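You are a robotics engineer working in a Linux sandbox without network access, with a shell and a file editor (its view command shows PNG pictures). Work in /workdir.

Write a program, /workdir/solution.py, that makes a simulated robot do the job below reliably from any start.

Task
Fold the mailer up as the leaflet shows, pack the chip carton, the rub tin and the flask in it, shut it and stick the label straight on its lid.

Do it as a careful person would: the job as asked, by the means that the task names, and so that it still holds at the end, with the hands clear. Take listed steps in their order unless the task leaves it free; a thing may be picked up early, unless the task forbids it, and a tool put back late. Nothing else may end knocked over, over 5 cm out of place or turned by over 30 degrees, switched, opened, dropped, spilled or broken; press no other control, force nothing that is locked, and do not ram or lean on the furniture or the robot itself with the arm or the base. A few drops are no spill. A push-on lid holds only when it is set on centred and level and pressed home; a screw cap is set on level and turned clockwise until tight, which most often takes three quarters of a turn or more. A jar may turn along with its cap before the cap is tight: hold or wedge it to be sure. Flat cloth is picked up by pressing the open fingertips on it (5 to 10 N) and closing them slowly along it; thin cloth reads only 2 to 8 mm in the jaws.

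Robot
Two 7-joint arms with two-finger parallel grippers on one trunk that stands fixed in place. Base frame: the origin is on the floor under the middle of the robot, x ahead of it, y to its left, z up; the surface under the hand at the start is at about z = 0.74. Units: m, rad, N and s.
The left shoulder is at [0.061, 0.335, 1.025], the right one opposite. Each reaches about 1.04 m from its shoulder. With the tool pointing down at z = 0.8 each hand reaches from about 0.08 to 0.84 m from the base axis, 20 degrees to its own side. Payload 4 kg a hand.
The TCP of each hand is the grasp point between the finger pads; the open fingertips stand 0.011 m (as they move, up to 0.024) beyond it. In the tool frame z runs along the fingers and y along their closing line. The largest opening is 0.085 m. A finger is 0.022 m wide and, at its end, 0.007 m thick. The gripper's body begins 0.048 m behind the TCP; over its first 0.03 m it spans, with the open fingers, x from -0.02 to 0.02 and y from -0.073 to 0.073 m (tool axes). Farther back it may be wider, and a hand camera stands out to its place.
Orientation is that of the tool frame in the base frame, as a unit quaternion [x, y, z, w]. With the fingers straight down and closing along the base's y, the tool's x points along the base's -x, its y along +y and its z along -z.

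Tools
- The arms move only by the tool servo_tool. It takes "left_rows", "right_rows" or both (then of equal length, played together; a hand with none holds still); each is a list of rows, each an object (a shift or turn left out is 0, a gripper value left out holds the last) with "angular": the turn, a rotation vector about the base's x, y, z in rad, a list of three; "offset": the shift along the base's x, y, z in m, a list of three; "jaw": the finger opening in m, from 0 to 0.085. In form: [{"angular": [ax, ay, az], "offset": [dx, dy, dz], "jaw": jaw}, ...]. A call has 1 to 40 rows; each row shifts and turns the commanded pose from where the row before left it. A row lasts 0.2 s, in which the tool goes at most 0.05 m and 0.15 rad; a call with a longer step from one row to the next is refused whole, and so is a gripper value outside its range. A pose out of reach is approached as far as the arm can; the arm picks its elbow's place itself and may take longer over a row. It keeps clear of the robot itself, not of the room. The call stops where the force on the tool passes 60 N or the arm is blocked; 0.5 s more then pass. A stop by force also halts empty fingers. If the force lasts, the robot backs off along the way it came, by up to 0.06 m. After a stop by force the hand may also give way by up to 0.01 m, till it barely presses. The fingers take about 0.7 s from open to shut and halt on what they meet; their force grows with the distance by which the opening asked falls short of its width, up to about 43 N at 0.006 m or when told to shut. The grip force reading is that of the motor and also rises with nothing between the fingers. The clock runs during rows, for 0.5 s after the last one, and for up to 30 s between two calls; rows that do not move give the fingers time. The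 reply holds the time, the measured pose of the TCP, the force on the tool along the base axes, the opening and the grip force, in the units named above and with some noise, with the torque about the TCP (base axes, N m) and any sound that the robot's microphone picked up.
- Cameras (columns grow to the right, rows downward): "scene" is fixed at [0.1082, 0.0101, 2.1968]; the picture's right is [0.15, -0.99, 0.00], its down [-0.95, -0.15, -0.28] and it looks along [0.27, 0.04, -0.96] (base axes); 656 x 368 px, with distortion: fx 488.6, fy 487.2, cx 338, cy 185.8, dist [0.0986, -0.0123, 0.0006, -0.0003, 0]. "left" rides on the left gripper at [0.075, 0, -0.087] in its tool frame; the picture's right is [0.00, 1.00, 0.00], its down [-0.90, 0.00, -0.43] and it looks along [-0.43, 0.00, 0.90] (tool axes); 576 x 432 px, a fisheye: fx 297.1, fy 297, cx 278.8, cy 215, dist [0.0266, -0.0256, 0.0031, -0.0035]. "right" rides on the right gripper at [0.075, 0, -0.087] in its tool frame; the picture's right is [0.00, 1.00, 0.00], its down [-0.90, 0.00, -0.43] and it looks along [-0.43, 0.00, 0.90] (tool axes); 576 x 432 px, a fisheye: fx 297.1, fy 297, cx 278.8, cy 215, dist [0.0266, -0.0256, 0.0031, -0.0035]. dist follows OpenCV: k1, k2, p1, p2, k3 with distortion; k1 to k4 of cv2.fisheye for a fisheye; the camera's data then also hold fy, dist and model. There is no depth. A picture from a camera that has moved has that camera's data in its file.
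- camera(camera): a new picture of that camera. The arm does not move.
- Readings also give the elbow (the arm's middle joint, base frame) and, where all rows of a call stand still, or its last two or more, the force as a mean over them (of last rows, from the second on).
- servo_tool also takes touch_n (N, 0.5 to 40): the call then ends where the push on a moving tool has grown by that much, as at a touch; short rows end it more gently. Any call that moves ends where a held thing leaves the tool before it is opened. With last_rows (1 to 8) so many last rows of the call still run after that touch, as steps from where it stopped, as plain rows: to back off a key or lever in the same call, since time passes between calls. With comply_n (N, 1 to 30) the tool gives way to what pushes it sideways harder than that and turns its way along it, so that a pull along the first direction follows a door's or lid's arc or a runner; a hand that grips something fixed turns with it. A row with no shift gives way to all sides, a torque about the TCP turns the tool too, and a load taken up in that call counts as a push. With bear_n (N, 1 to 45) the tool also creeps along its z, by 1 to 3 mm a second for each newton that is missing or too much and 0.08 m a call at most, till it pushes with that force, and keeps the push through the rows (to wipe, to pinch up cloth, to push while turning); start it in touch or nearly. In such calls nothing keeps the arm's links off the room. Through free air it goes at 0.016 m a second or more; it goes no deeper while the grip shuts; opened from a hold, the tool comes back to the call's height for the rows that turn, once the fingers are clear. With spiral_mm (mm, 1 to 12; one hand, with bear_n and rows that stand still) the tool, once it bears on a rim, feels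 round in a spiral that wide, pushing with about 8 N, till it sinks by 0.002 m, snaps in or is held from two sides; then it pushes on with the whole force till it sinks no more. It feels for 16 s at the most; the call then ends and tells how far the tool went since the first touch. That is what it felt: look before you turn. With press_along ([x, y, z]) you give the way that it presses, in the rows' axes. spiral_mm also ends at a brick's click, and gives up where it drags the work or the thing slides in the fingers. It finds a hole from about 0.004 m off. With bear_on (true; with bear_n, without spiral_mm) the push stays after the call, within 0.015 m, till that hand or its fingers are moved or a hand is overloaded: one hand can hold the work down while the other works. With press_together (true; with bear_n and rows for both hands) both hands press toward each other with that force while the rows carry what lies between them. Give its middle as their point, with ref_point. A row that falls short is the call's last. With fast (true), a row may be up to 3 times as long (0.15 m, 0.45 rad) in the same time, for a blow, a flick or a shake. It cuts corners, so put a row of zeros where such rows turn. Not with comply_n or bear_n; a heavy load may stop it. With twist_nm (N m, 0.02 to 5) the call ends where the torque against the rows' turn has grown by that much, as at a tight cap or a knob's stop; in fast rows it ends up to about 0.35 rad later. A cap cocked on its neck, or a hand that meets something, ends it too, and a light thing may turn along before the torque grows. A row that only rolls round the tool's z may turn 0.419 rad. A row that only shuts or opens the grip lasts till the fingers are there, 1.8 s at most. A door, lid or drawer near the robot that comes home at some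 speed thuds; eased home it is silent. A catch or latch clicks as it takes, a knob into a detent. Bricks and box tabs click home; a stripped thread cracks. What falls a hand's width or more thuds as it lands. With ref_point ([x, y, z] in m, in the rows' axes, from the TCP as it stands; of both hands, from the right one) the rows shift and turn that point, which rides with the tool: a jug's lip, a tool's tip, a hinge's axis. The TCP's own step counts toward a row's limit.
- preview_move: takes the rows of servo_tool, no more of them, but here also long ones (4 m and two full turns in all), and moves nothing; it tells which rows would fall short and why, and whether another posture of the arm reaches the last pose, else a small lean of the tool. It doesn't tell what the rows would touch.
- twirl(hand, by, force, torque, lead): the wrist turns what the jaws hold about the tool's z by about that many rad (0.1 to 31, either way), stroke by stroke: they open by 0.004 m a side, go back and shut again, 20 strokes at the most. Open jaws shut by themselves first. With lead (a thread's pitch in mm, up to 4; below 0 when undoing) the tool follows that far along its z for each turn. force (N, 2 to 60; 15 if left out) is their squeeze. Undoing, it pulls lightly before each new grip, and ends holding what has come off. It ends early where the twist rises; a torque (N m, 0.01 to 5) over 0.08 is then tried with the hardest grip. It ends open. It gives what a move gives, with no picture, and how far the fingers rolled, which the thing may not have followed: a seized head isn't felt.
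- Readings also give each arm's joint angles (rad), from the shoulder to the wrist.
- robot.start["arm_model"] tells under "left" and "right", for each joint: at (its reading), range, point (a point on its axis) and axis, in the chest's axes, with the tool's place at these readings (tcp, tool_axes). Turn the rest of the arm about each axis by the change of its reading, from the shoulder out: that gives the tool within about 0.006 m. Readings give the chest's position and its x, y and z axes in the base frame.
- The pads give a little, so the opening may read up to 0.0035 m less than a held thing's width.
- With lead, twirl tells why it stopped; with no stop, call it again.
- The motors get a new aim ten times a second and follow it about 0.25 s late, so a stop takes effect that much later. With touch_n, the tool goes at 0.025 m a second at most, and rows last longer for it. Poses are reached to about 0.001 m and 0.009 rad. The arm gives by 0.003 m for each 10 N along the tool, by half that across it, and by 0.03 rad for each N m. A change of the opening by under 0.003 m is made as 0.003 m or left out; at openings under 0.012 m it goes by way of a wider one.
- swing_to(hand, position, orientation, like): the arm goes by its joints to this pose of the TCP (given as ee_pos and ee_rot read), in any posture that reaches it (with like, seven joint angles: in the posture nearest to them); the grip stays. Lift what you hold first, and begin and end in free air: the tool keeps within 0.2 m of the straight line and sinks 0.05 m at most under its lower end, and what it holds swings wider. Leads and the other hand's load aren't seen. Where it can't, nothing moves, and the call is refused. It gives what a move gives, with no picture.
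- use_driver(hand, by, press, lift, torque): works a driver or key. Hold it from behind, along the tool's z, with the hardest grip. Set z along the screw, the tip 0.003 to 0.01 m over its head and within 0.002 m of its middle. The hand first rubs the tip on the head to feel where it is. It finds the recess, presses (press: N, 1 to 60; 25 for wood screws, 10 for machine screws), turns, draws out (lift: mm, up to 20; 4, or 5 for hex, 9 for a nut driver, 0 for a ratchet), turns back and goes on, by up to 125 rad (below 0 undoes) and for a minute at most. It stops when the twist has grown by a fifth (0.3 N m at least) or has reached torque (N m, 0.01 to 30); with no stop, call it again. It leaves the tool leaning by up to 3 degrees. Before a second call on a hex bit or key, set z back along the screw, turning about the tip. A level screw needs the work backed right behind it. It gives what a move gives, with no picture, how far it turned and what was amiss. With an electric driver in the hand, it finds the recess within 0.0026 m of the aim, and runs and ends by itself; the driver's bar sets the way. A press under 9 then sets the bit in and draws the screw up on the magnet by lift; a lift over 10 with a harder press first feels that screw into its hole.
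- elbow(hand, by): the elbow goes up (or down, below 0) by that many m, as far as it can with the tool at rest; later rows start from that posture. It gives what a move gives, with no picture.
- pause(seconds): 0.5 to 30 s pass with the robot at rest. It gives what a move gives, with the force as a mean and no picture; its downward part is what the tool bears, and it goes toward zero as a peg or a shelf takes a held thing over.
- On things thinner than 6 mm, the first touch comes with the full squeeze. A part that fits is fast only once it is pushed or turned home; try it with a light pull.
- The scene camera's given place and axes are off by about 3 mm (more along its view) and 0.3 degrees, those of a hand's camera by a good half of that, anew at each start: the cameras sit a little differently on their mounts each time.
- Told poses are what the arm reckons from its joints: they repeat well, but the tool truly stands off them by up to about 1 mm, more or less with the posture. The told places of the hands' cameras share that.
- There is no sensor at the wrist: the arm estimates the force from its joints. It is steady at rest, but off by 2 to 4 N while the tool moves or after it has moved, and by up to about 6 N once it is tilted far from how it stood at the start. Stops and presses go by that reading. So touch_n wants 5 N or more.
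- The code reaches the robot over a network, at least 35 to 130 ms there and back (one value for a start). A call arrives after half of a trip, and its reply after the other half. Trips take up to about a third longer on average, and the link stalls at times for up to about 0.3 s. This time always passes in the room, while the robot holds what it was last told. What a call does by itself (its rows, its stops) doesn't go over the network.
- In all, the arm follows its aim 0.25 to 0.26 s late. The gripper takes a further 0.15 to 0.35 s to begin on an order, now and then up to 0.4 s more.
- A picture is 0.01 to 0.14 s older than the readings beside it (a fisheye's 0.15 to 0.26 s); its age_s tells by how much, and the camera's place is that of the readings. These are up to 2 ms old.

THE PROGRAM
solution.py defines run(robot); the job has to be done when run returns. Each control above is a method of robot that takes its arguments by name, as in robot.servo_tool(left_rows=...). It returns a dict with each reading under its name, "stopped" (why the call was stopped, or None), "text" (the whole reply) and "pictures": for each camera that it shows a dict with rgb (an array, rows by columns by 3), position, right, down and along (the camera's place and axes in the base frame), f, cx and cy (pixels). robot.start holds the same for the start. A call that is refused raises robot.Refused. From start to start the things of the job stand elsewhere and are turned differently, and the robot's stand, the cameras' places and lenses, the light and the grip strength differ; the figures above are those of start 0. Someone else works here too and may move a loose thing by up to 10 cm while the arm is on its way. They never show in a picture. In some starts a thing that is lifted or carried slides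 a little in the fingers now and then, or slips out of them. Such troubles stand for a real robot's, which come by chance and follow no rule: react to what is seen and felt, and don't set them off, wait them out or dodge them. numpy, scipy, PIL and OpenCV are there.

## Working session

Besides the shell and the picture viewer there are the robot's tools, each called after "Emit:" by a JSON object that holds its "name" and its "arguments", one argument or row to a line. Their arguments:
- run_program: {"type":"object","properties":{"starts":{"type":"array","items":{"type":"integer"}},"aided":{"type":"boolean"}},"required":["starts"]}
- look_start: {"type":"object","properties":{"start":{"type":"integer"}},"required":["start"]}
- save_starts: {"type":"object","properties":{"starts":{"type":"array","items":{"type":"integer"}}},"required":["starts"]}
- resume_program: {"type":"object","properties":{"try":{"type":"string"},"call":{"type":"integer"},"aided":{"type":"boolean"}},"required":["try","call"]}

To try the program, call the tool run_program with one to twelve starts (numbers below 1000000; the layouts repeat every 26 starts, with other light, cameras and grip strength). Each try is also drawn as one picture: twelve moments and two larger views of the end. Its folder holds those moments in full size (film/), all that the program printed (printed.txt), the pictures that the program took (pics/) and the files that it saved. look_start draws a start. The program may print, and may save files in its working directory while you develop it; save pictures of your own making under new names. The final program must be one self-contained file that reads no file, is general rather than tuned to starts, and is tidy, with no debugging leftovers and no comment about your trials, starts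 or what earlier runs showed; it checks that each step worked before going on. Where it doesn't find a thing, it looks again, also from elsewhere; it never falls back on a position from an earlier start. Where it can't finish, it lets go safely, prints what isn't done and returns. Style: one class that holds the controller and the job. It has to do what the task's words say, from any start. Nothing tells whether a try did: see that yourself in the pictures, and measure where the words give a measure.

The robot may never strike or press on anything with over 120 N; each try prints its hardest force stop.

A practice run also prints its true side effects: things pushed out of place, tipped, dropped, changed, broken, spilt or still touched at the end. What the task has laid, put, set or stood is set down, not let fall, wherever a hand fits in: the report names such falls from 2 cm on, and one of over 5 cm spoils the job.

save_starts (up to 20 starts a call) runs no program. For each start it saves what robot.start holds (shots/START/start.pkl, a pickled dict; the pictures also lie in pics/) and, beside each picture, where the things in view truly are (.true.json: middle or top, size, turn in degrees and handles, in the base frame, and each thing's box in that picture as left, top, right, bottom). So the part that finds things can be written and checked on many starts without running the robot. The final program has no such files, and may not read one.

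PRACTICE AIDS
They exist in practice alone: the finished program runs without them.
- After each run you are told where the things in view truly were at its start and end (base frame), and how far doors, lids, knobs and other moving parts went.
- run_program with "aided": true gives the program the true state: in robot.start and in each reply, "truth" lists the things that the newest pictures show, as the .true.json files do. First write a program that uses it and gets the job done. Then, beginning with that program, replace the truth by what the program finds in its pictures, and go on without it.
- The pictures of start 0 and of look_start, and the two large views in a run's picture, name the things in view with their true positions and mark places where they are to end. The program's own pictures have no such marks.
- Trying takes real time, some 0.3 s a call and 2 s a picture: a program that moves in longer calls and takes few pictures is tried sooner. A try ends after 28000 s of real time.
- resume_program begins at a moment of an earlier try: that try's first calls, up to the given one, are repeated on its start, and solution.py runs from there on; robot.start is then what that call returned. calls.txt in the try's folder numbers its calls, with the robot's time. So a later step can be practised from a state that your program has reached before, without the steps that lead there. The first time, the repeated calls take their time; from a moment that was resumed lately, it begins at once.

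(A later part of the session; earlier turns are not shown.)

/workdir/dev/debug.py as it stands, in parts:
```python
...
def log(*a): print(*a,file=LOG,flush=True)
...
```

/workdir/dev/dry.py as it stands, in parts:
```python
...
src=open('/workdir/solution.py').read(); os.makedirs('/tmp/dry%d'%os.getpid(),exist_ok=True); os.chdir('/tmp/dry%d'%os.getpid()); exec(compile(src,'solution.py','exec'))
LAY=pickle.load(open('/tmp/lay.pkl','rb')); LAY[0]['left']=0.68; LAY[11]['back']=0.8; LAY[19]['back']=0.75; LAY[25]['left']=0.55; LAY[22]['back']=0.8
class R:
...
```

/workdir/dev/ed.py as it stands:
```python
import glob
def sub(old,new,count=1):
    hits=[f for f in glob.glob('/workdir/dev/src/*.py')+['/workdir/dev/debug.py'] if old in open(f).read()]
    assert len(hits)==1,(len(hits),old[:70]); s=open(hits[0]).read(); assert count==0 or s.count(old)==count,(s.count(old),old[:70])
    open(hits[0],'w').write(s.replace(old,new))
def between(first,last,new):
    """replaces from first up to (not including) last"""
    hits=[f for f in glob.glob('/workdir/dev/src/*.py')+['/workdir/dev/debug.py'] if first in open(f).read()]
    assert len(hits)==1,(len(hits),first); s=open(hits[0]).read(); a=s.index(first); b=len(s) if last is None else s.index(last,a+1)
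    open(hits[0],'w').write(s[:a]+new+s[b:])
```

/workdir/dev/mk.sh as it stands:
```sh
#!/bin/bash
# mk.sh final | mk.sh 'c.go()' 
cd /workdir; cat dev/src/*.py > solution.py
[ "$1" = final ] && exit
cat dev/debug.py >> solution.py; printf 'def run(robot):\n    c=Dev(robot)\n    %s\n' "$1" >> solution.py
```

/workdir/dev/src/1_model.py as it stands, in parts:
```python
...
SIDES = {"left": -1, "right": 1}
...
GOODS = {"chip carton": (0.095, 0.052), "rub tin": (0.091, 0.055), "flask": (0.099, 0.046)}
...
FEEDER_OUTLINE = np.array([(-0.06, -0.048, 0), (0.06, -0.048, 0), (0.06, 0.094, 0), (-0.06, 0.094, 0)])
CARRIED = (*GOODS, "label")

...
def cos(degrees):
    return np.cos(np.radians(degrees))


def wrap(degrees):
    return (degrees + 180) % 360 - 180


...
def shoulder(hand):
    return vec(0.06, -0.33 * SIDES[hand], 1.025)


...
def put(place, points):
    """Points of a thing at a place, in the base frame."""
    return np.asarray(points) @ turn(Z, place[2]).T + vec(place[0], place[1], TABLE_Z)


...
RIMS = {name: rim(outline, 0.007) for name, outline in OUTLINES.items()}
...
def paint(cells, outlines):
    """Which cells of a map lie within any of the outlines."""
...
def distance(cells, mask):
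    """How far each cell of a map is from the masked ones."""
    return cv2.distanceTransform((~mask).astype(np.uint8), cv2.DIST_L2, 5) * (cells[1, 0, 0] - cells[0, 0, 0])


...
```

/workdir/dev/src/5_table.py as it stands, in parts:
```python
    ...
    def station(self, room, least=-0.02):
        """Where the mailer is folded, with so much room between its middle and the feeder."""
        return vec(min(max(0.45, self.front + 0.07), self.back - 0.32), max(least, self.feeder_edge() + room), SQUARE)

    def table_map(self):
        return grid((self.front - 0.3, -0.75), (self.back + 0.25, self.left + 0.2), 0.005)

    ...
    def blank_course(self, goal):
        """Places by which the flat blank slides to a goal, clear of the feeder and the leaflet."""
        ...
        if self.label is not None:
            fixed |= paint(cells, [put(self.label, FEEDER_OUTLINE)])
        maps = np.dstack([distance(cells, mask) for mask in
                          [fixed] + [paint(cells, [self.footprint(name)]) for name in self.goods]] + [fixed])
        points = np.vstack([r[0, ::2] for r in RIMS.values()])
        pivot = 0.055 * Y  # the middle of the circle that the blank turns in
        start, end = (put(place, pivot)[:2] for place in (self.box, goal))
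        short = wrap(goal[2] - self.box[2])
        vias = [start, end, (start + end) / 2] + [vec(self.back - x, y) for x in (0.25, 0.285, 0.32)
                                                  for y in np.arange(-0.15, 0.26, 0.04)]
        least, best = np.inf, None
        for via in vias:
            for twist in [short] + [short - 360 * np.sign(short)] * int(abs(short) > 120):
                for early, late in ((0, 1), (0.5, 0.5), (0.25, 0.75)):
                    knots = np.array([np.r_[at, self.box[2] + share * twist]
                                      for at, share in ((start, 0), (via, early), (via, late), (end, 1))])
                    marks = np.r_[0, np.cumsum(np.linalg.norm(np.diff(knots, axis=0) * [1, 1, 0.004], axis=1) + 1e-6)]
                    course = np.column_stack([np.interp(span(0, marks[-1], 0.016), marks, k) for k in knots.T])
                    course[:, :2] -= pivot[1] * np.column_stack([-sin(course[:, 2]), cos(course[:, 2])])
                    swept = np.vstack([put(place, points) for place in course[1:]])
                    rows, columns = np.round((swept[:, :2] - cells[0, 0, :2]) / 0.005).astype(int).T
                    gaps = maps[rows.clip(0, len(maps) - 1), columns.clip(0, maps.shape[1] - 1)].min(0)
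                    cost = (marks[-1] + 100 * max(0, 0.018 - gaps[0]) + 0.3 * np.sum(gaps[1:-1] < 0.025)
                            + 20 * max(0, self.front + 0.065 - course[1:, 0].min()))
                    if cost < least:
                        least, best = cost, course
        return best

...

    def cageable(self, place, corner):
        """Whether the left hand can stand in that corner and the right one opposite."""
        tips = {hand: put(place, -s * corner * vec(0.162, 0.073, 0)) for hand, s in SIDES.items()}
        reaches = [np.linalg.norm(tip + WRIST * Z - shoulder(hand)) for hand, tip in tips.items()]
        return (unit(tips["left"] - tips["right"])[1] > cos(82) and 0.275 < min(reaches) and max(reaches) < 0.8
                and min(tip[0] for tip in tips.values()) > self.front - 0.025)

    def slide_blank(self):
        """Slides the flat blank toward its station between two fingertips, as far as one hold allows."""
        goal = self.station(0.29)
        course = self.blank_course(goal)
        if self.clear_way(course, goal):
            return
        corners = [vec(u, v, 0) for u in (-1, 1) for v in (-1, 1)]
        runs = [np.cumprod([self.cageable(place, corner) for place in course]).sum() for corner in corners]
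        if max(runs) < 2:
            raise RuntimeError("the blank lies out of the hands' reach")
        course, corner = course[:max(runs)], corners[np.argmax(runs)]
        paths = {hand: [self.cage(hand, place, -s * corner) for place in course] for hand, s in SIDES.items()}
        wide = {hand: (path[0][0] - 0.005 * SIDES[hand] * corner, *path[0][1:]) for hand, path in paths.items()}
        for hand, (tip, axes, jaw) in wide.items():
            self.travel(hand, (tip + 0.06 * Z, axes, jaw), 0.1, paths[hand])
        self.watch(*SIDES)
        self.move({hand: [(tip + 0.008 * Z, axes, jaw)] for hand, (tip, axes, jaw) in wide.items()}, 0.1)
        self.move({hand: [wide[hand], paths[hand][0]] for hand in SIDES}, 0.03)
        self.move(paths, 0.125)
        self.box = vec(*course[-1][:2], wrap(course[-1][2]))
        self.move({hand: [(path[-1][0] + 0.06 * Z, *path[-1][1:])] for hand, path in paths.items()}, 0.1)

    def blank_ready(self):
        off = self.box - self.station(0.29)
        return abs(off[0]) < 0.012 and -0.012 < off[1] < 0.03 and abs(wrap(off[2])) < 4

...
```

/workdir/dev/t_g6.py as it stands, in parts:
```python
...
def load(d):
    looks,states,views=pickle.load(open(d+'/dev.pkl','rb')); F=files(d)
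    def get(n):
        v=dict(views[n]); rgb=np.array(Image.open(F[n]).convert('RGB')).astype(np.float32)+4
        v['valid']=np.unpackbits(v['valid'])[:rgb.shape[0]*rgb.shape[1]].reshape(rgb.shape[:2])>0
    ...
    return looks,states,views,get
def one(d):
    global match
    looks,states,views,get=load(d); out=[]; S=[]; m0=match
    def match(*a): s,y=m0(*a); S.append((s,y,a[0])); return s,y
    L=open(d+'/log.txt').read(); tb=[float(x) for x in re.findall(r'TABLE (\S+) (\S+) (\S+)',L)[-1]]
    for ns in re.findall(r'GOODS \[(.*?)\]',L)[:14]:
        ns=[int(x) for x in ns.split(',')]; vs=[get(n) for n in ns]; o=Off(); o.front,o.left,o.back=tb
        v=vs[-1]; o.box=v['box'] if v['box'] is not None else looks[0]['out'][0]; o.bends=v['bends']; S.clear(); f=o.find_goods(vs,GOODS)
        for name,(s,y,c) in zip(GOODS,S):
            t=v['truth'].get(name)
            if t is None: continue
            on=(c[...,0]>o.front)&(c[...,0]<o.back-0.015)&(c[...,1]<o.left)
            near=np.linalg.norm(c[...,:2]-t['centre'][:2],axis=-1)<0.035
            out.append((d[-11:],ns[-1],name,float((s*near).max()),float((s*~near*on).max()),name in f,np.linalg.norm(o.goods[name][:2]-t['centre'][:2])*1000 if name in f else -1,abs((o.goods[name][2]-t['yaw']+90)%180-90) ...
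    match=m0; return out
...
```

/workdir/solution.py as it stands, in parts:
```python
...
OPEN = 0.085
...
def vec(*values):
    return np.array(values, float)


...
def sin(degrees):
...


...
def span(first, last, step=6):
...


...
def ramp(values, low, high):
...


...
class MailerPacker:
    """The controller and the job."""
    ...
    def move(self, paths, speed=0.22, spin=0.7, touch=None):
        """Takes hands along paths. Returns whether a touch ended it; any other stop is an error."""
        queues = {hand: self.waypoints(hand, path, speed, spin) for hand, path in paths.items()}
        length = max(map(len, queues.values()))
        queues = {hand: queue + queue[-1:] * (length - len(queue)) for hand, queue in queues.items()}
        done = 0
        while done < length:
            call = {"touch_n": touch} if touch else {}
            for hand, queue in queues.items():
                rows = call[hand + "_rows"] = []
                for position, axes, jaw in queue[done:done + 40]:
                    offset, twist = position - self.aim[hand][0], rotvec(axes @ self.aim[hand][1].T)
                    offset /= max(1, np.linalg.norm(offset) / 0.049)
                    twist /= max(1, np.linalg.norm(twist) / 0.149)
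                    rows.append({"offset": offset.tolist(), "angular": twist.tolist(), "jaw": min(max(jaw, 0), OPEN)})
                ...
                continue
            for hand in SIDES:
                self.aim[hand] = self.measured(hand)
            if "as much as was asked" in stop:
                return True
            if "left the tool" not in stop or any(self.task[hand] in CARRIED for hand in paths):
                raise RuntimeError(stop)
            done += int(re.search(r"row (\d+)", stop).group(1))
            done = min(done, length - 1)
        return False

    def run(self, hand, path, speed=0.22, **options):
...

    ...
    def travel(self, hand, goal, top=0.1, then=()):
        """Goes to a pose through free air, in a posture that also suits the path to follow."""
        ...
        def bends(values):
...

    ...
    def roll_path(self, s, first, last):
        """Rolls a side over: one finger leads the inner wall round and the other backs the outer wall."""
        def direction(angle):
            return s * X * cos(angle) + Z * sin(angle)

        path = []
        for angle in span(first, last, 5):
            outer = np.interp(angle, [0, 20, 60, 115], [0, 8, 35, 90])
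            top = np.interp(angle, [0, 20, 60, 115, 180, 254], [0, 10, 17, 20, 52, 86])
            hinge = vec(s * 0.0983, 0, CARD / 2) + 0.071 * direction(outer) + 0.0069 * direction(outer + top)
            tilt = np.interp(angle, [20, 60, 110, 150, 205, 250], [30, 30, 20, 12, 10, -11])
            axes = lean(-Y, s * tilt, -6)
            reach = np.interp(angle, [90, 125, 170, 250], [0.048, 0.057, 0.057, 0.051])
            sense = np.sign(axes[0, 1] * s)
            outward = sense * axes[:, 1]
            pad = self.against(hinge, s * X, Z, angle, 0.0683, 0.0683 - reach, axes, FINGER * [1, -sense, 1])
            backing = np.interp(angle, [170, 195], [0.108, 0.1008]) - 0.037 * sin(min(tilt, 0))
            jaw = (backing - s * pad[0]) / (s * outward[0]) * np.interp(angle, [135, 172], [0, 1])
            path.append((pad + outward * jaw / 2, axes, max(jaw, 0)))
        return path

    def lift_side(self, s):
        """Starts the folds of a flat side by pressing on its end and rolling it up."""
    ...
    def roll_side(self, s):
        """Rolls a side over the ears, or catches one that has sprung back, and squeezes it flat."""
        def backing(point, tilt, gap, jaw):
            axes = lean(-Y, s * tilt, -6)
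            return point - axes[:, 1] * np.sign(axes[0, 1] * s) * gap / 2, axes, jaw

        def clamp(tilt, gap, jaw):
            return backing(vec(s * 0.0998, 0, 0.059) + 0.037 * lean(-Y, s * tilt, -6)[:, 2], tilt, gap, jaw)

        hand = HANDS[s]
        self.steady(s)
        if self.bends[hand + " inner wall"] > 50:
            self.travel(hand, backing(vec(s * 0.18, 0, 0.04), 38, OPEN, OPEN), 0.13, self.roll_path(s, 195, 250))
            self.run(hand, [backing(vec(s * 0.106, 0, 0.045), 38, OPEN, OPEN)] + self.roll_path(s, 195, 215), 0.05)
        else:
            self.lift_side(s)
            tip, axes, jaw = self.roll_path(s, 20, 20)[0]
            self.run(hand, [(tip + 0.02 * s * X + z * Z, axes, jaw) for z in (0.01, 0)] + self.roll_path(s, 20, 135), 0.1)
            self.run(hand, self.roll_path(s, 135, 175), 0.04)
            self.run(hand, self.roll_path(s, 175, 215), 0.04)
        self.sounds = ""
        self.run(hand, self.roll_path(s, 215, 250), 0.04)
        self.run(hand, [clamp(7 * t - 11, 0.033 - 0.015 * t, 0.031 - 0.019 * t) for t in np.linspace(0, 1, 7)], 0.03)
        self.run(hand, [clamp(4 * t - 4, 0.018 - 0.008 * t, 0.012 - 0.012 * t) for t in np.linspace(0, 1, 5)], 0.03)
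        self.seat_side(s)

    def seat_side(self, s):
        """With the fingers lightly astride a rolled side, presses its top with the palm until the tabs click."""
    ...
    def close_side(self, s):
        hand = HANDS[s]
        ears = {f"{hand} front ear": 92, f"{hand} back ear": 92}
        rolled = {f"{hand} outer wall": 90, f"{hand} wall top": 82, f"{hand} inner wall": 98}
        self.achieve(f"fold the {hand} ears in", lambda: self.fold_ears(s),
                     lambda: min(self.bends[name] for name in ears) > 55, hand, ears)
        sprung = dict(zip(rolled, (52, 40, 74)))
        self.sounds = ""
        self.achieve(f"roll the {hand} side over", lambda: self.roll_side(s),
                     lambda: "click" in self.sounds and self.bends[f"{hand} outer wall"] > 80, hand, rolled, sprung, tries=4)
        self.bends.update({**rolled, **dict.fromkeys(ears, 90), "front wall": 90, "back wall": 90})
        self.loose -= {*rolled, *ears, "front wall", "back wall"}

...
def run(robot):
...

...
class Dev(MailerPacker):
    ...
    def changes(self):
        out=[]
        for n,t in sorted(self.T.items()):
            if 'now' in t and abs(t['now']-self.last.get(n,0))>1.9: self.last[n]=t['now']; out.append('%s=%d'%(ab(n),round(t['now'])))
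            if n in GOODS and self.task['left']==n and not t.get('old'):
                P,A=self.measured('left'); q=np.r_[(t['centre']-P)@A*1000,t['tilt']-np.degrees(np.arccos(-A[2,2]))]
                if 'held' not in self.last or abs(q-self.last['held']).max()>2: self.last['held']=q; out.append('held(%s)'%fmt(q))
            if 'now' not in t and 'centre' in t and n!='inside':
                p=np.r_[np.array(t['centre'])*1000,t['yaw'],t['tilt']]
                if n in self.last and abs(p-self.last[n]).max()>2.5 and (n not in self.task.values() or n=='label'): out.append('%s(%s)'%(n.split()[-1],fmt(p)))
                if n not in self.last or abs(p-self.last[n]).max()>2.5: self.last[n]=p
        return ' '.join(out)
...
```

```bash
cd /workdir/dev; python - <<'E'
from ed import *
sub('''            tilt = np.interp(angle, [20, 60, 110, 150, 205, 250], [30, 30, 20, 12, 10, -11])
''','''            tilt = np.interp(angle, [60, 110, 165, 205, 250], [30, 38, 38, 10, -11])
''')
sub('''np.interp(angle, [90, 125, 170, 250], [0.048, 0.057, 0.057, 0.051])''','''np.interp(angle, [20, 60, 130, 175, 215, 250], [0.048, 0.042, 0.042, 0.051, 0.054, 0.051])''')
sub('''            backing = np.interp(angle, [170, 195], [0.108, 0.1008]) - 0.037 * sin(min(tilt, 0))
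            jaw = (backing - s * pad[0]) / (s * outward[0]) * np.interp(angle, [135, 172], [0, 1])
            path.append((pad + outward * jaw / 2, axes, max(jaw, 0)))
''','''            backing = np.interp(angle, [90, 160, 195], [0.25, 0.104, 0.1008]) - 0.037 * sin(min(tilt, 0))
            jaw = min((backing - s * pad[0]) / (s * outward[0]), 0.074 * ramp(angle, 50, 110))
            path.append((pad + outward * jaw / 2, axes, jaw))
''')
between('''        if self.bends[hand + " inner wall"] > 50:''','''            self.run(hand, self.roll_path(s, 135, 175), 0.04)''','''        outer, top, inner = (self.bends[f"{hand} {panel}"] for panel in ("outer wall", "wall top", "inner wall"))
        if outer + top + inner > 95:
            self.travel(hand, backing(vec(s * 0.25, 0, 0.04), 38, OPEN, OPEN), 0.15, self.roll_path(s, 195, 250))
            self.run(hand, [backing(vec(s * 0.106, 0, 0.045), 38, OPEN, OPEN)] + self.roll_path(s, 195, 215), 0.05)
        else:
            if 0.075 * (sin(outer) + sin(outer + top + inner)) < 0.025:
                self.lift_side(s)
            tip, axes, jaw = self.roll_path(s, 20, 20)[0]
            self.travel(hand, (tip + vec(s * 0.024, 0, 0.01), axes, jaw), 0.06, self.roll_path(s, 20, 250))
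            self.run(hand, [(tip + s * 0.02 * X, axes, jaw)] + self.roll_path(s, 20, 135), 0.1)
''')
sub('''        self.seat_side(s)
''','''        if not 0.006 < self.now[hand + "_opening"] < 0.018:
            raise RuntimeError(f"the {hand} side isn't between the fingers")
        self.seat_side(s)
''')
sub('''        done = 0
        while done''','''        done = repeats = 0
        while done''')
sub('''            done = min(done, length - 1)
''','''            if done >= length and repeats < 2:
                done, repeats = length - 1, repeats + 1
''')
sub('''        sprung = dict(zip(rolled, (52, 40, 74)))
''','''        sprung = [dict(zip(rolled, bends)) for bends in ((52, 40, 74), (45, 5, 65), (15, 20, 10))]
''')
sub("hand, rolled, sprung, tries=4)","hand, rolled, *sprung, tries=5)")
sub("np.degrees(np.arccos(-A[2,2]))","np.degrees(np.arccos(min(1,-A[2,2])))")
E
./mk.sh final; cd ..; python - <<'E'
exec(open('solution.py').read())
c=MailerPacker.__new__(MailerPacker)
for a,(t,A,j) in zip(span(20,250,5)[::2],c.roll_path(1,20,250)[::2]):
    o=A[:,1]*np.sign(A[0,1]); print('%3.0f lead'%a,np.round((t-o*j/2)[[0,2]]*1000),'back',np.round((t+o*j/2)[[0,2]]*1000),round(j*1000))
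E
```

```text
 20 lead [240.  12.] back [240.  12.] 0
 30 lead [233.  30.] back [233.  30.] 0
 40 lead [223.  47.] back [223.  47.] 0
 49 lead [210.  63.] back [210.  63.] 0
 59 lead [195.  76.] back [205.  71.] 11
 69 lead [180.  91.] back [199.  79.] 23
 79 lead [162. 104.] back [191.  85.] 35
 89 lead [141. 114.] back [180.  87.] 47
 98 lead [120. 119.] back [168.  84.] 60
108 lead [ 98. 121.] back [155.  77.] 72
118 lead [ 81. 118.] back [139.  73.] 74
128 lead [ 73. 114.] back [131.  69.] 74
137 lead [ 65. 110.] back [123.  64.] 74
147 lead [ 57. 105.] back [116.  59.] 74
157 lead [51. 98.] back [109.  53.] 74
167 lead [46. 91.] back [103.  48.] 72
177 lead [42. 82.] back [102.  48.] 70
186 lead [41. 73.] back [102.  47.] 66
196 lead [41. 64.] back [101.  46.] 62
206 lead [43. 54.] back [101.  45.] 59
216 lead [47. 45.] back [101.  41.] 54
226 lead [53. 38.] back [101.  38.] 48
235 lead [60. 32.] back [103.  35.] 44
245 lead [68. 28.] back [106.  34.] 39
```

```bash
cd /workdir/dev; ./mk.sh "c.restore('068_start41',300); c.go(3,4)"
```

```text
(no output)
```

Emit:
{"name": "resume_program", "arguments": {
  "try": "068_start41",
  "call": 300,
  "aided": true
}}

```text
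start 41: the program ran to its end; ended at 727 s after 29 calls; force stops 0; side effects: wm box front is still touched; picture: runs/069_start41/film.png
truly, at the start (base frame, m): mailer middle [0.635, 0.078, 0.741], turned 91.0 degrees; chip carton middle [0.542, 0.399, 0.748], turned 175.0 degrees; mailer inside top [0.631, 0.078, 0.743], turned 91.0 degrees; rub tin middle [0.461, 0.301, 0.748], turned 111.0 degrees; flask middle [0.789, 0.343, 0.748], turned -11.0 degrees; label middle [0.475, -0.415, 0.815], turned -75.0 degrees; mailer left back ear middle [0.544, -0.044, 0.741], turned to 0.0 degrees (shut 90.0, open 0.0); mailer left wall top middle [0.637, -0.095, 0.741], turned to 0.0 degrees (shut 90.0, open 0.0); mailer left inner wall middle [0.638, -0.133, 0.741], turned to 0.0 degrees (shut 90.0, open 0.0); mailer left lid wing middle [0.449, -0.037, 0.741], turned to 0.0 degrees (shut 90.0, open 0.0); mailer left outer wall middle [0.637, -0.056, 0.741], turned to -0.0 degrees (shut 90.0, open 0.0); mailer right lid wing middle [0.447, 0.19, 0.741], turned to 0.0 degrees (shut 90.0, open 0.0); mailer right back ear middle [0.541, 0.198, 0.741], turned to 0.0 degrees (shut 90.0, open 0.0); mailer back wall middle [0.541, 0.077, 0.741], turned to -0.0 degrees (shut 90.0, open 0.0); mailer lid middle [0.448, 0.076, 0.741], turned to -0.0 degrees (shut 90.0, open 0.0); mailer left front ear middle [0.73, -0.042, 0.741], turned to -0.0 degrees (shut 90.0, open 0.0)
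truly, at the end (base frame, m): mailer middle [0.451, 0.069, 0.742], turned -90.0 degrees; chip carton middle [0.542, 0.399, 0.748], turned 175.0 degrees; mailer inside top [0.455, 0.069, 0.744], turned -90.0 degrees; rub tin middle [0.431, 0.322, 0.748], turned 113.0 degrees; flask middle [0.789, 0.343, 0.748], turned -11.0 degrees; label middle [0.475, -0.415, 0.815], turned -75.0 degrees; mailer left front ear middle [0.417, 0.164, 0.777], turned to 89.5 degrees (shut 90.0, open 0.0); mailer front wall middle [0.391, 0.069, 0.777], turned to 88.5 degrees (shut 90.0, open 0.0); mailer left wall top middle [0.45, 0.164, 0.814], turned to 79.9 degrees (shut 90.0, open 0.0); mailer left inner wall middle [0.45, 0.16, 0.78], turned to 99.4 degrees (shut 90.0, open 0.0); mailer left outer wall middle [0.45, 0.167, 0.778], turned to 89.7 degrees (shut 90.0, open 0.0); mailer left back ear middle [0.484, 0.164, 0.777], turned to 89.5 degrees (shut 90.0, open 0.0); mailer right lid wing middle [0.51, -0.045, 0.871], turned to 0.0 degrees (shut 90.0, open 0.0); mailer back wall middle [0.51, 0.069, 0.778], turned to 89.2 degrees (shut 90.0, open 0.0); mailer right wall top middle [0.45, -0.026, 0.813], turned to 85.1 degrees (shut 90.0, open 0.0); mailer left lid wing middle [0.51, 0.182, 0.871], turned to 1.0 degrees (shut 90.0, open 0.0)
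truly, parts that move: mailer left back ear turns from 90 (shut) to 0 (open) degrees: 0 at the start, -67.3 to 148.9 on the way, 89.5 at the end; mailer left wall top turns from 90 (shut) to 0 (open) degrees: 0 at the start, 0 to 92.6 on the way, 79.9 at the end; mailer left inner wall turns from 90 (shut) to 0 (open) degrees: 0 at the start, 0 to 111.2 on the way, 99.4 at the end; mailer left lid wing turns from 90 (shut) to 0 (open) degrees: 0 at the start, 0 to 1.4 on the way, 1 at the end; mailer left outer wall turns from 90 (shut) to 0 (open) degrees: -0 at the start, -0 to 90.4 on the way, 89.7 at the end; mailer right lid wing turns from 90 (shut) to 0 (open) degrees: 0 at the start, 0 to 0.1 on the way, 0 at the end; mailer right back ear turns from 90 (shut) to 0 (open) degrees: 0 at the start, -67.3 to 150 on the way, 89.5 at the end; mailer back wall turns from 90 (shut) to 0 (open) degrees: -0 at the start, -0 to 159.6 on the way, 89.2 at the end
```

```bash
cd /workdir/dev; ./Q 069 300 340
```

```text
301 679s travel<lift_side r(258,-0,4) F(1,2,1)
302 681s lift_side r(250,1,1) F(6,2,6)
303 683s lift_side l(-52,-59,44) F(-8,0,4) o2.8 r(239,1,29) F(10,3,-0)  | mailer(450,72,742,-90,0) riw=13 rwt=13
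304 685s lift_side r(219,1,57) F(7,2,1)  | riw=38 rwt=16
305 687s lift_side l(-50,-59,44) F(-3,1,1) o2.8 r(189,-0,83) F(1,2,2)  | mailer(451,69,742,-90,0) riw=13 rwt=0
306 689s lift_side r(256,0,58) F(3,2,0)
307 690s travel r(264,-1,22) F(3,2,2)
308 696s roll_side r(95,-0,89) F(4,3,3) o74.7  | riw=50 row=79 rwt=16
309 700s roll_side r(71,-0,66) F(2,3,2) o69.7  | rbe=90 riw=71 row=90
310 702s roll_side r(73,-0,44) F(0,2,1) o55.2  | riw=110
311 705s roll_side r(88,-0,30) F(-2,3,0) o36.3  | riw=138
312 708s roll_side r(93,4,22) F(1,1,3) o14.5  | riw=124 rwt=52
313 709s roll_side r(94,3,22) F(1,1,2) o9.2  | riw=122 rwt=58
314 710s seat_side r(94,4,22) F(-1,2,1) o16.3  | rwt=51
315 712s seat_side r(93,29,19) F(-0,1,1) o16.3  | riw=125 rwt=47
316 713s seat_side r(94,29,18) F(2,2,0) o12.0  | rwt=54
317 714s seat_side r(94,29,17) F(3,1,5) o10.8  | riw=122 rwt=56
318 714s seat_side r(94,29,14) F(4,2,7) o10.8
319 715s seat_side r(94,29,14) F(4,2,14) o10.3  | riw=120 rwt=59
320 716s seat_side r(94,29,13) F(5,1,21) o10.3  | riw=110 rwt=69
321 718s seat_side r(95,28,13) F(3,2,3) o9.9 !!L1 | riw=112
322 718s seat_side r(94,30,11) F(5,1,28) o10.8 !! heard: click, click | riw=94 rwt=86
324 721s seat_side r(94,29,12) F(2,3,1) o9.9
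325 722s seat_side r(93,30,13) F(2,2,1) o24.8
326 723s seat_side r(93,31,103) F(2,2,1) o24.8
327 726s travel<post r(139,-19,200) F(-0,2,1)
  FIT look [329] 450,70,-90 err (-0.9,-0.9,0.0) share 0.97 m-27888 l=0/0 rfe=92/90 rbe=93/90 row=90/90 rwt=82/85 riw=98/94 0.2s
  FIT look [329] 450,69,-90 err (-0.4,-0.9,0.0) share 0.81 m-27689 l=0/0 rfe=92/90 rbe=93/90 row=135/90 rwt=40/85 riw=74/94 0.2s
  FIT look [329] 450,108,-90 err (-38.6,-1.2,0.0) share 0.00 m-24692 l=-9/0 rfe=92/90 rbe=93/90 row=46/90 rwt=-10/85 riw=73/94 0.2s
  FIT look [329] 450,70,-90 err (-1.2,-1.0,-0.2) share 0.81 m-27364 l=0/0 rfe=92/90 rbe=93/90 row=72/90 rwt=54/85 riw=10/94 0.3s
  FIT look [329] 450,69,-90 err (-0.3,-0.9,0.0) share 0.82 m-27531 l=0/0 rfe=92/90 rbe=93/90 row=-182/90 rwt=0/85 riw=0/94 0.3s
END 727s
```

```bash
cd /workdir/dev; python - <<'E'
from ed import *
sub('''            self.travel(hand, (tip + vec(s * 0.024, 0, 0.01), axes, jaw), 0.06, self.roll_path(s, 20, 250))
            self.run(hand, [(tip + s * 0.02 * X, axes, jaw)] + self.roll_path(s, 20, 135), 0.1)
''','''            self.travel(hand, (tip + vec(s * 0.024, 0, 0.01), axes, jaw), 0.06, self.roll_path(s, 20, 250))
            self.run(hand, [(vec(s * u, 0, 0.0055), axes, jaw) for u in (0.262, 0.238)], 0.05)
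            self.run(hand, self.roll_path(s, 20, 135), 0.1)
''')
between("    def cageable(self", "    def slide_blank(self", '''    def cageable(self, course):
        """For each corner and each step of a course, whether the left hand can stand in it and the right one opposite."""
        yaws, margin = course[:, 2], np.minimum(np.arange(len(course)) * 0.004, 0.012)
        u, v = (CORNERS[:, :2] * [0.162, 0.073]).T[..., None]
        arms = np.dstack([u * cos(yaws) - v * sin(yaws), u * sin(yaws) + v * cos(yaws)])
        fine = arms[..., 1] > 0.015 + margin
        for hand, s in SIDES.items():
            tips = course[:, :2] - s * arms
            reach = np.linalg.norm(tips - shoulder(hand)[:2], axis=-1)
            fine &= (0.265 + margin < reach) & (reach < 0.81 - margin) & (tips[..., 0] > self.front - 0.035 + margin)
        return fine[:, 1:] & fine[:, :-1]

''')
sub('''        corners = [vec(u, v, 0) for u in (-1, 1) for v in (-1, 1)]
        runs = [np.cumprod([self.cageable(place, corner) for place in course]).sum() for corner in corners]
        if max(runs) < 2:
            raise RuntimeError("the blank lies out of the hands' reach")
        course, corner = course[:max(runs)], corners[np.argmax(runs)]
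''','''        runs = np.cumprod(self.cageable(course), 1).sum(1)
        if not runs.any():
            raise RuntimeError("the blank lies out of the hands' reach")
        course, corner = course[:runs.max() + 1], CORNERS[runs.argmax()]
''')
sub('''        vias = [start, end, (start + end) / 2] + [vec(self.back - x, y) for x in (0.25, 0.285, 0.32)
                                                  for y in np.arange(-0.15, 0.26, 0.04)]
''','''        vias = [start, end, (start + end) / 2] + [start + 0.05 * vec(cos(a), sin(a)) for a in range(0, 360, 45)]
        vias += [vec(self.back - x, y) for x in (0.25, 0.285, 0.32) for y in np.arange(-0.15, 0.26, 0.04)]
''')
sub('''                            + 20 * max(0, self.front + 0.065 - course[1:, 0].min()))
''','''                            + 20 * max(0, self.front + 0.065 - course[1:, 0].min())
                            + 0.6 * np.sum(~self.cageable(course).any(0)))
''')
sub('''CARRIED = ''','''CORNERS = np.array([(u, v, 0) for u in (-1, 1) for v in (-1, 1)])
CARRIED = ''')
E
cat > t_slide.py <<'E'
import pickle,sys,re,glob
exec(''.join(open(f).read() for f in sorted(glob.glob('/workdir/dev/src/*.py'))))
LAY=pickle.load(open('/tmp/lay.pkl','rb')); LAY[0]['left']=0.68; LAY[11]['back']=0.8; LAY[19]['back']=0.75; LAY[25]['left']=0.55; LAY[22]['back']=0.8
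for f in sorted(glob.glob('/workdir/runs/*/log.txt')):
    m=re.findall(r'TABLE (\S+) (\S+) (\S+)',open(f).read())
    if m: L=LAY[int(f.split('start')[1].split('/')[0])%26]; L['front'],L['left'],L['back']=map(float,m[-1])
rng=np.random.default_rng(int(sys.argv[1])); pts=np.vstack([r[0] for r in RIMS.values()])
for n in map(int,sys.argv[2:]):
    L=LAY[n]; res=[]
    for k in range(3):
        c=MailerPacker.__new__(MailerPacker); c.front,c.left,c.back,c.label=L['front'],L['left'],L['back'],L['label']; c.goods={g:L[g] for g in GOODS}
        cells=c.table_map(); D=distance(cells,(cells[...,0]>c.back)|paint(cells,[put(c.label,FEEDER_OUTLINE)]))
        def gap(p): r,q=np.round((put(p,pts)[:,:2]-cells[0,0,:2])/0.005).astype(int).T; return D[r.clip(0,len(D)-1),q.clip(0,D.shape[1]-1)].min()
        for _ in range(50):
            c.box=L['mailer']+(k>0)*rng.uniform(-1,1,3)*[0.06,0.06,10]
            if k==0 or gap(c.box)>0.02 and c.box[0]>c.front+0.05: break
        g=1; b0=c.box.copy()
        for i in range(10):
            if c.blank_ready(): res.append('%d/%.0f'%(i,g*1000) if i else '0'); break
            course=c.blank_course(c.station(0.29)); runs=np.cumprod(c.cageable(course),1).sum(1)
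            if not runs.any(): res.append('STUCK%s<-%s'%(np.round(c.box,2),np.round(b0,2))); break
            g=min(g,*[gap(p) for p in course[1:runs.max()+1]]); c.box=course[runs.max()]+rng.normal(size=3)*[0.0015,0.0015,0.7]; c.box[2]=wrap(c.box[2])
        else: res.append('LOOP')
    print(n,'(%.2f %.2f)'%(c.front,c.back),*res,end=' | ',flush=True)
E
export OMP_NUM_THREADS=1; (python t_slide.py 1 $(seq 0 12) > /tmp/a.txt 2>&1 & python t_slide.py 1 $(seq 13 25) > /tmp/b.txt 2>&1; wait); cat /tmp/a.txt /tmp/b.txt
```

```text
0 (0.28 0.77) 1/15 1/15 1/15 | 1 (0.38 0.89) 1/75 1/79 1/45 | 2 (0.38 0.89) 1/85 1/85 1/50 | 3 (0.33 0.95) 1/60 1/50 1/36 | 4 (0.33 0.83) 1/25 1/35 1/30 | 5 (0.33 0.83) 2/43 2/75 2/43 | 6 (0.28 0.80) 1/35 1/35 1/45 | 7 (0.33 0.82) 1/27 1/60 1/60 | 8 (0.33 0.82) 1/10 1/40 1/50 | 9 (0.28 0.78) 1/25 1/25 1/25 | 10 (0.28 0.77) 1/15 1/10 1/15 | 11 (0.28 0.79) 1/14 1/30 1/30 | 12 (0.23 0.76) 2/15 2/15 2/15 | 13 (0.38 0.89) 1/25 1/30 1/55 | 14 (0.33 0.82) 1/18 1/60 1/50 | 15 (0.38 0.89) 2/45 2/40 2/35 | 16 (0.28 0.80) 1/27 1/25 1/25 | 17 (0.33 0.83) 1/46 1/46 1/44 | 18 (0.28 0.81) 1/18 1/27 1/35 | 19 (0.23 0.66) 3/0 2/0 2/0 | 20 (0.28 0.77) 1/10 1/15 1/15 | 21 (0.28 0.79) 1/30 1/30 1/25 | 22 (0.29 0.80) 1/40 1/45 1/40 | 23 (0.33 0.84) 2/20 2/25 2/25 | 24 (0.33 0.86) 1/20 1/21 1/16 | 25 (0.39 0.88) 1/75 1/30 1/93 | 
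```

```bash
cd /workdir; ls; ls dev dev/src; wc -l dev/src/*.py; ls runs 2>/dev/null | tail -20
```

```text
dev
geo.py
pics
runs
shots
solution.py
start0
dev:
L
P
Q
R
R2
S
base0.py
clear.py
core.py
core_old.py
debug.py
dry.py
dryall.sh
ed.py
layouts.py
mk.sh
mont.py
off.py
ops.py
ops_old.py
pic.py
src
swv.py
t_c.py
t_cage.py
t_feat.py
t_fit.py
t_g2.py
t_g3.py
t_g4.py
t_g5.py
t_g6.py
t_g7.py
t_goods.py
t_out.py
t_slide.py
t_sur.py
tiles.py
util.py

dev/src:
1_model.py
2_motion.py
3_sight.py
4_look.py
5_table.py
6_fold.py
7_label.py
8_job.py
  291 dev/src/1_model.py
  280 dev/src/2_motion.py
  243 dev/src/3_sight.py
   86 dev/src/4_look.py
  228 dev/src/5_table.py
  432 dev/src/6_fold.py
  132 dev/src/7_label.py
  111 dev/src/8_job.py
 1803 total
067_start47
067_start51
067_start53
067_start55
067_start57
067_start61
067_start65
068_start28
068_start32
068_start34
068_start35
068_start36
068_start37
068_start40
068_start41
068_start43
068_start44
068_start45
068_start52
069_start41
```

```bash
cd /workdir/dev; cat mk.sh; cat S; cat Q; cat pic.py | head -50; grep -n "def " src/*.py
```

```text
#!/bin/bash
# mk.sh final | mk.sh 'c.go()' 
cd /workdir; cat dev/src/*.py > solution.py
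[ "$1" = final ] && exit
cat dev/debug.py >> solution.py; printf 'def run(robot):\n    c=Dev(robot)\n    %s\n' "$1" >> solution.py
#!/usr/bin/env python
"""S [runprefix ...] : summary of logs; S -r run a b : lines of calls a..b"""
import sys,glob,re
a=sys.argv[1:]
if a and a[0]=='-r':
    d=glob.glob('/workdir/runs/%s*'%a[1])[0]; n=0
    for l in open(d+'/log.txt'):
        if l[0].isdigit(): n=int(l.split()[0])
        if int(a[2])<=n<=int(a[3]): print(l.rstrip()[:260])
    sys.exit()
brief='-b' in a; a=[x for x in a if x not in('-b','-f')]
ds=[d for p in a for d in sorted(glob.glob('/workdir/runs/%s*'%p))] or sorted(glob.glob('/workdir/runs/*'))[-1:]
for d in ds:
    print('#',d.split('/')[-1]); crash=False; what=''
    for l in open(d+'/log.txt'):
        l=l.rstrip(); crash|='CRASH' in l
        if l.startswith('=='): what=l[3:]
        if l.startswith('==') and not brief: print(l)
        elif '  FIT' in l:
            if brief and '-f' not in sys.argv: continue
            sh=float(re.search(r'share (\S+)',l).group(1)); e=re.search(r'err \??\((.*?)\)',l); e=[abs(float(x)) for x in e.group(1).split(',')] if e else [0]
            if (not brief and 'watch' not in l) or sh<0.7 or max(e)>2.5: print(re.sub(r' \S+s$','',l).replace('FIT look ','').replace('share ',''))
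        elif crash or any(k in l for k in('TROUBLE','REFUSED','END','NOTE')): print(what if 'TROUBLE' in l and brief else '',l[:300])
        elif '!!' in l and 'TOUCH' not in l and not (brief and 'click' in l): print(l[:230])
    print(''.join(l for l in open(d+'/printed.txt') if not l.startswith('Trying'))[:400],end='')
#!/bin/bash
./S -r $1 $2 $3 | sed 's/!! stopped in row \([0-9]*\).*measured one/!!L\1/; s/<roll_side//; s/<act//' | cut -c1-${4:-190}
"""pic.py run call...  -> pics/m.png"""
import sys,glob,numpy as np
from PIL import Image
def files(d):
    cams=[int(l.split()[0]) for l in open(d+'/calls.txt') if l.split()[3]=='camera']
    fs=[f for f in sorted(glob.glob(d+'/pics/*.png'),key=lambda f:int(f.split('/')[-1].split('_')[0])) if int(f.split('/')[-1].split('_')[0])>0]
    return dict(zip(cams[::-1],fs[::-1]))
if __name__=='__main__':
    d=glob.glob('/workdir/runs/%s*'%sys.argv[1])[0]; F=files(d); fs=[F[int(a)] for a in sys.argv[2:]]; n=min(len(fs),2 if len(fs)<5 else 3)
    o=Image.new('RGB',(576*n,432*((len(fs)+n-1)//n)))
    for i,f in enumerate(fs): o.paste(Image.open(f),(i%n*576,i//n*432))
    o.save('/workdir/pics/m.png'); print([f.split('/')[-1] for f in fs])
src/1_model.py:40:def vec(*values):
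src/1_model.py:44:def unit(v):
src/1_model.py:48:def sin(degrees):
src/1_model.py:52:def cos(degrees):
src/1_model.py:56:def wrap(degrees):
src/1_model.py:60:def span(first, last, step=6):
src/1_model.py:64:def turn(axis, degrees):
src/1_model.py:69:def rotvec(rotation):
src/1_model.py:73:def tool(fingers, camera):
src/1_model.py:80:def lean(camera, toward_x=0.0, toward_y=0.0):
src/1_model.py:85:def tip_length(jaw):
src/1_model.py:90:def hull(pose):
src/1_model.py:104:def shoulder(hand):
src/1_model.py:108:def posture(hand, position, axes, swivel):
src/1_model.py:127:def put(place, points):
src/1_model.py:132:def local(place, points):
src/1_model.py:137:def rectangle(size, middle=(0.0, 0.0), height=0.0):
src/1_model.py:142:def rim(outline, step, thickness=CARD):
src/1_model.py:153:def filling(outline, step):
src/1_model.py:163:def blank_panels():
src/1_model.py:165:    def whole(half):
src/1_model.py:168:    def part(points, s, t=1):
src/1_model.py:171:    def strip(s, inner, outer, inner_half, outer_half):
src/1_model.py:200:def fold(bends):
src/1_model.py:212:def folded(points, place, bends):
src/1_model.py:217:def project(view, points):
src/1_model.py:226:def silhouette(view, rims):
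src/1_model.py:236:def remount(view, error):
src/1_model.py:242:def ramp(values, low, high):
src/1_model.py:246:def tints(rgb):
src/1_model.py:252:def sample(image, pixels):
src/1_model.py:259:def grid(low, high, step, height=0.0):
src/1_model.py:265:def paint(cells, outlines):
src/1_model.py:275:def distance(cells, mask):
src/1_model.py:280:def match(cells, evidence, outlines, band, yaws):
src/2_motion.py:6:    def __init__(self, robot):
src/2_motion.py:28:    def measured(self, hand):
src/2_motion.py:32:    def to_base(self, pose):
src/2_motion.py:37:    def from_base(self, position, axes, jaw):
src/2_motion.py:40:    def here(self, hand):
src/2_motion.py:43:    def tip(self, hand):
src/2_motion.py:46:    def force(self, hand):
src/2_motion.py:49:    def arm(self, hand):
src/2_motion.py:56:    def kinematics(self, hand, angles):
src/2_motion.py:70:    def strain(self, hand, path, angles=None):
src/2_motion.py:91:    def note(self, reply):
src/2_motion.py:95:    def pause(self, seconds):
src/2_motion.py:98:    def sync(self, hand):
src/2_motion.py:102:    def waypoints(self, hand, path, speed, spin):
src/2_motion.py:113:    def move(self, paths, speed=0.22, spin=0.7, touch=None):
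src/2_motion.py:147:    def run(self, hand, path, speed=0.22, **options):
src/2_motion.py:150:    def shift(self, hand, by, speed=0.22, **options):
src/2_motion.py:154:    def grip(self, hand, jaw):
src/2_motion.py:158:    def swing(self, hand, pose, angles):
src/2_motion.py:164:    def obstacles(self, hand):
src/2_motion.py:180:    def crowding(path, obstacles):
src/2_motion.py:191:    def routes(self, hand, start, goal, top):
src/2_motion.py:210:    def best_route(self, hand, start, goal, top, then, angles=None):
src/2_motion.py:224:    def plan(self, hand, goal, top, then):
src/2_motion.py:241:    def travel(self, hand, goal, top=0.1, then=()):
src/2_motion.py:255:    def rise(self, hand, spot):
src/2_motion.py:263:    def bear(self, hand, wanted, zero):
src/2_motion.py:271:    def let_go(self, hand):
src/3_sight.py:4:    def view(self, hand):
src/3_sight.py:34:    def mosaic(views, cells):
src/3_sight.py:44:    def edges(view, rims, image, inside, outside, reach):
src/3_sight.py:73:    def align(self, views, images, model, guess, spread, calibrate=False):
src/3_sight.py:86:        def cameras(values):
src/3_sight.py:90:        def misses(values, pairs):
src/3_sight.py:116:    def fit_mailer(self, views, place, known, loose, calibrate=False):
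src/3_sight.py:122:        def bends(values):
src/3_sight.py:125:        def model(values):
src/3_sight.py:128:        def mismatch(values):
src/3_sight.py:154:    def find_blank(self, views):
src/3_sight.py:163:    def find_table(self, views):
src/3_sight.py:165:        def steps(cells, axis):
src/3_sight.py:171:        def edge(cells, axis, outward):
src/3_sight.py:183:    def find_goods(self, views, names):
src/3_sight.py:215:    def with_cap(self, views, place):
src/3_sight.py:217:        def contrast(end):
src/3_sight.py:225:    def find_label(self, views):
src/4_look.py:4:    def aloft(self, x, y, height, axes, jaw=OPEN):
src/4_look.py:8:    def post(self, hand, near=False):
src/4_look.py:18:    def survey(self):
src/4_look.py:39:    def unwind(self, hand, pose):
src/4_look.py:48:    def look(self, hand, *outcomes):
src/4_look.py:70:    def moved(before, after):
src/4_look.py:73:    def watch(self, *hands):
src/4_look.py:80:    def search(self, hand, spots, find):
src/5_table.py:4:    def feeder_edge(self):
src/5_table.py:8:    def station(self, room, least=-0.02):
src/5_table.py:12:    def table_map(self):
src/5_table.py:15:    def footprint(self, name):
src/5_table.py:18:    def blank_course(self, goal):
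src/5_table.py:51:    def cage(self, hand, place, corner):
src/5_table.py:62:    def cageable(self, course):
src/5_table.py:74:    def slide_blank(self):
src/5_table.py:95:    def blank_ready(self):
src/5_table.py:99:    def clear_way(self, course, goal):
src/5_table.py:101:        def blocks(name):
src/5_table.py:104:        def remove(name):
src/5_table.py:121:    def grasp(self, name):
src/5_table.py:137:    def locate(self, name):
src/5_table.py:144:    def pick(self, name, then=()):
src/5_table.py:146:        def stayed():
src/5_table.py:174:    def check_grip(self, name):
src/5_table.py:178:    def set_aside(self, name, needed):
src/5_table.py:202:    def pack(self, name):
src/6_fold.py:5:    def under(hinge, out, up, angle, reach, axes, shape=FINGERS):
src/6_fold.py:10:    def against(self, hinge, out, up, angle, length, overlap, axes, shape=FINGERS):
src/6_fold.py:21:    def shove(self, hinge, out, reach, axes, first, last):
src/6_fold.py:25:    def press(self, hand, spot, axes, force, top=0.12):
src/6_fold.py:38:    def prise(self, hand, hinge, out, length, axes, push, then):
src/6_fold.py:42:        def pose(angle, depth, height=-0.0008):
src/6_fold.py:58:    def overfold(self, hand, hinge, out, axes, first):
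src/6_fold.py:78:    def hold_base(self, s):
src/6_fold.py:81:    def hold_side(self, s):
src/6_fold.py:84:    def front_side(self):
src/6_fold.py:88:    def crease_front(self):
src/6_fold.py:89:        def axes(angle):
src/6_fold.py:103:    def crease_back(self):
src/6_fold.py:108:        def ear(angle):
src/6_fold.py:111:        def fork(angle, depth, jaw=0.03):
src/6_fold.py:115:        def stroke(wall, bend):
src/6_fold.py:136:    def stand_back(self):
src/6_fold.py:137:        def axes(angle):
src/6_fold.py:151:    def stand_front(self):
src/6_fold.py:152:        def axes(angle):
src/6_fold.py:167:    def take_handle(self, hand):
src/6_fold.py:181:    def carry(self, hand, place):
src/6_fold.py:197:    def ear_path(self, s, wall, first, last):
src/6_fold.py:211:    def steady(self, s):
src/6_fold.py:218:    def fold_ears(self, s):
src/6_fold.py:230:    def roll_path(self, s, first, last):
src/6_fold.py:232:        def direction(angle):
src/6_fold.py:251:    def lift_side(self, s):
src/6_fold.py:253:        def pose(angle, depth=None, height=0.0):
src/6_fold.py:270:    def roll_side(self, s):
src/6_fold.py:272:        def backing(point, tilt, gap, jaw):
src/6_fold.py:276:        def clamp(tilt, gap, jaw):
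src/6_fold.py:302:    def seat_side(self, s):
src/6_fold.py:323:    def tuck_pinch(s, lid, tuck, jaw=0.0, back=0.0):
src/6_fold.py:328:    def hold_tuck(self, s):
src/6_fold.py:341:    def hold_rim(self):
src/6_fold.py:347:    def wing_path(self, s, first, last):
src/6_fold.py:355:    def fold_wing(self, s):
src/6_fold.py:366:    def fold_tuck(self):
src/6_fold.py:380:    def shut(self):
src/6_fold.py:382:        def roof(lid, tuck):
src/6_fold.py:387:        def straddle(front, tilt, jaw):
src/6_fold.py:390:        def slope(front, back):
src/6_fold.py:393:        def pinch(first, last):
src/6_fold.py:401:        def close(first):
src/6_fold.py:409:        def steer():
src/7_label.py:4:    def label_grip(self, place, skew, height, pitch, ahead=0.0, back=0.0, jaw=0.0):
src/7_label.py:11:    def peel_path(self, skew):
src/7_label.py:17:    def lay_path(self, skew, place):
src/7_label.py:21:    def label_spot(self):
src/7_label.py:24:    def take_label(self):
src/7_label.py:26:        def onward(skew):
src/7_label.py:56:    def label_on_lid(self, held):
src/7_label.py:58:        def model(values):
src/7_label.py:76:    def lay_label(self):
src/7_label.py:102:    def smooth_label(self):
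src/7_label.py:104:        def height(v):
src/7_label.py:124:    def stick_label(self):
src/8_job.py:4:    def recover(self, keep=("label",)):
src/8_job.py:21:    def achieve(self, what, action, done, eye=None, *outcomes, tries=3):
src/8_job.py:36:    def bend(self, what, action, eye, expected, least):
src/8_job.py:41:    def lay_out(self):
src/8_job.py:48:    def raise_walls(self):
src/8_job.py:57:    def close_side(self, s):
src/8_job.py:70:    def bring(self, place):
src/8_job.py:72:        def draw():
src/8_job.py:79:    def pack_goods(self):
src/8_job.py:84:    def close_lid(self):
src/8_job.py:94:    def steps(self):
src/8_job.py:99:    def work(self):
src/8_job.py:110:def run(robot):
```

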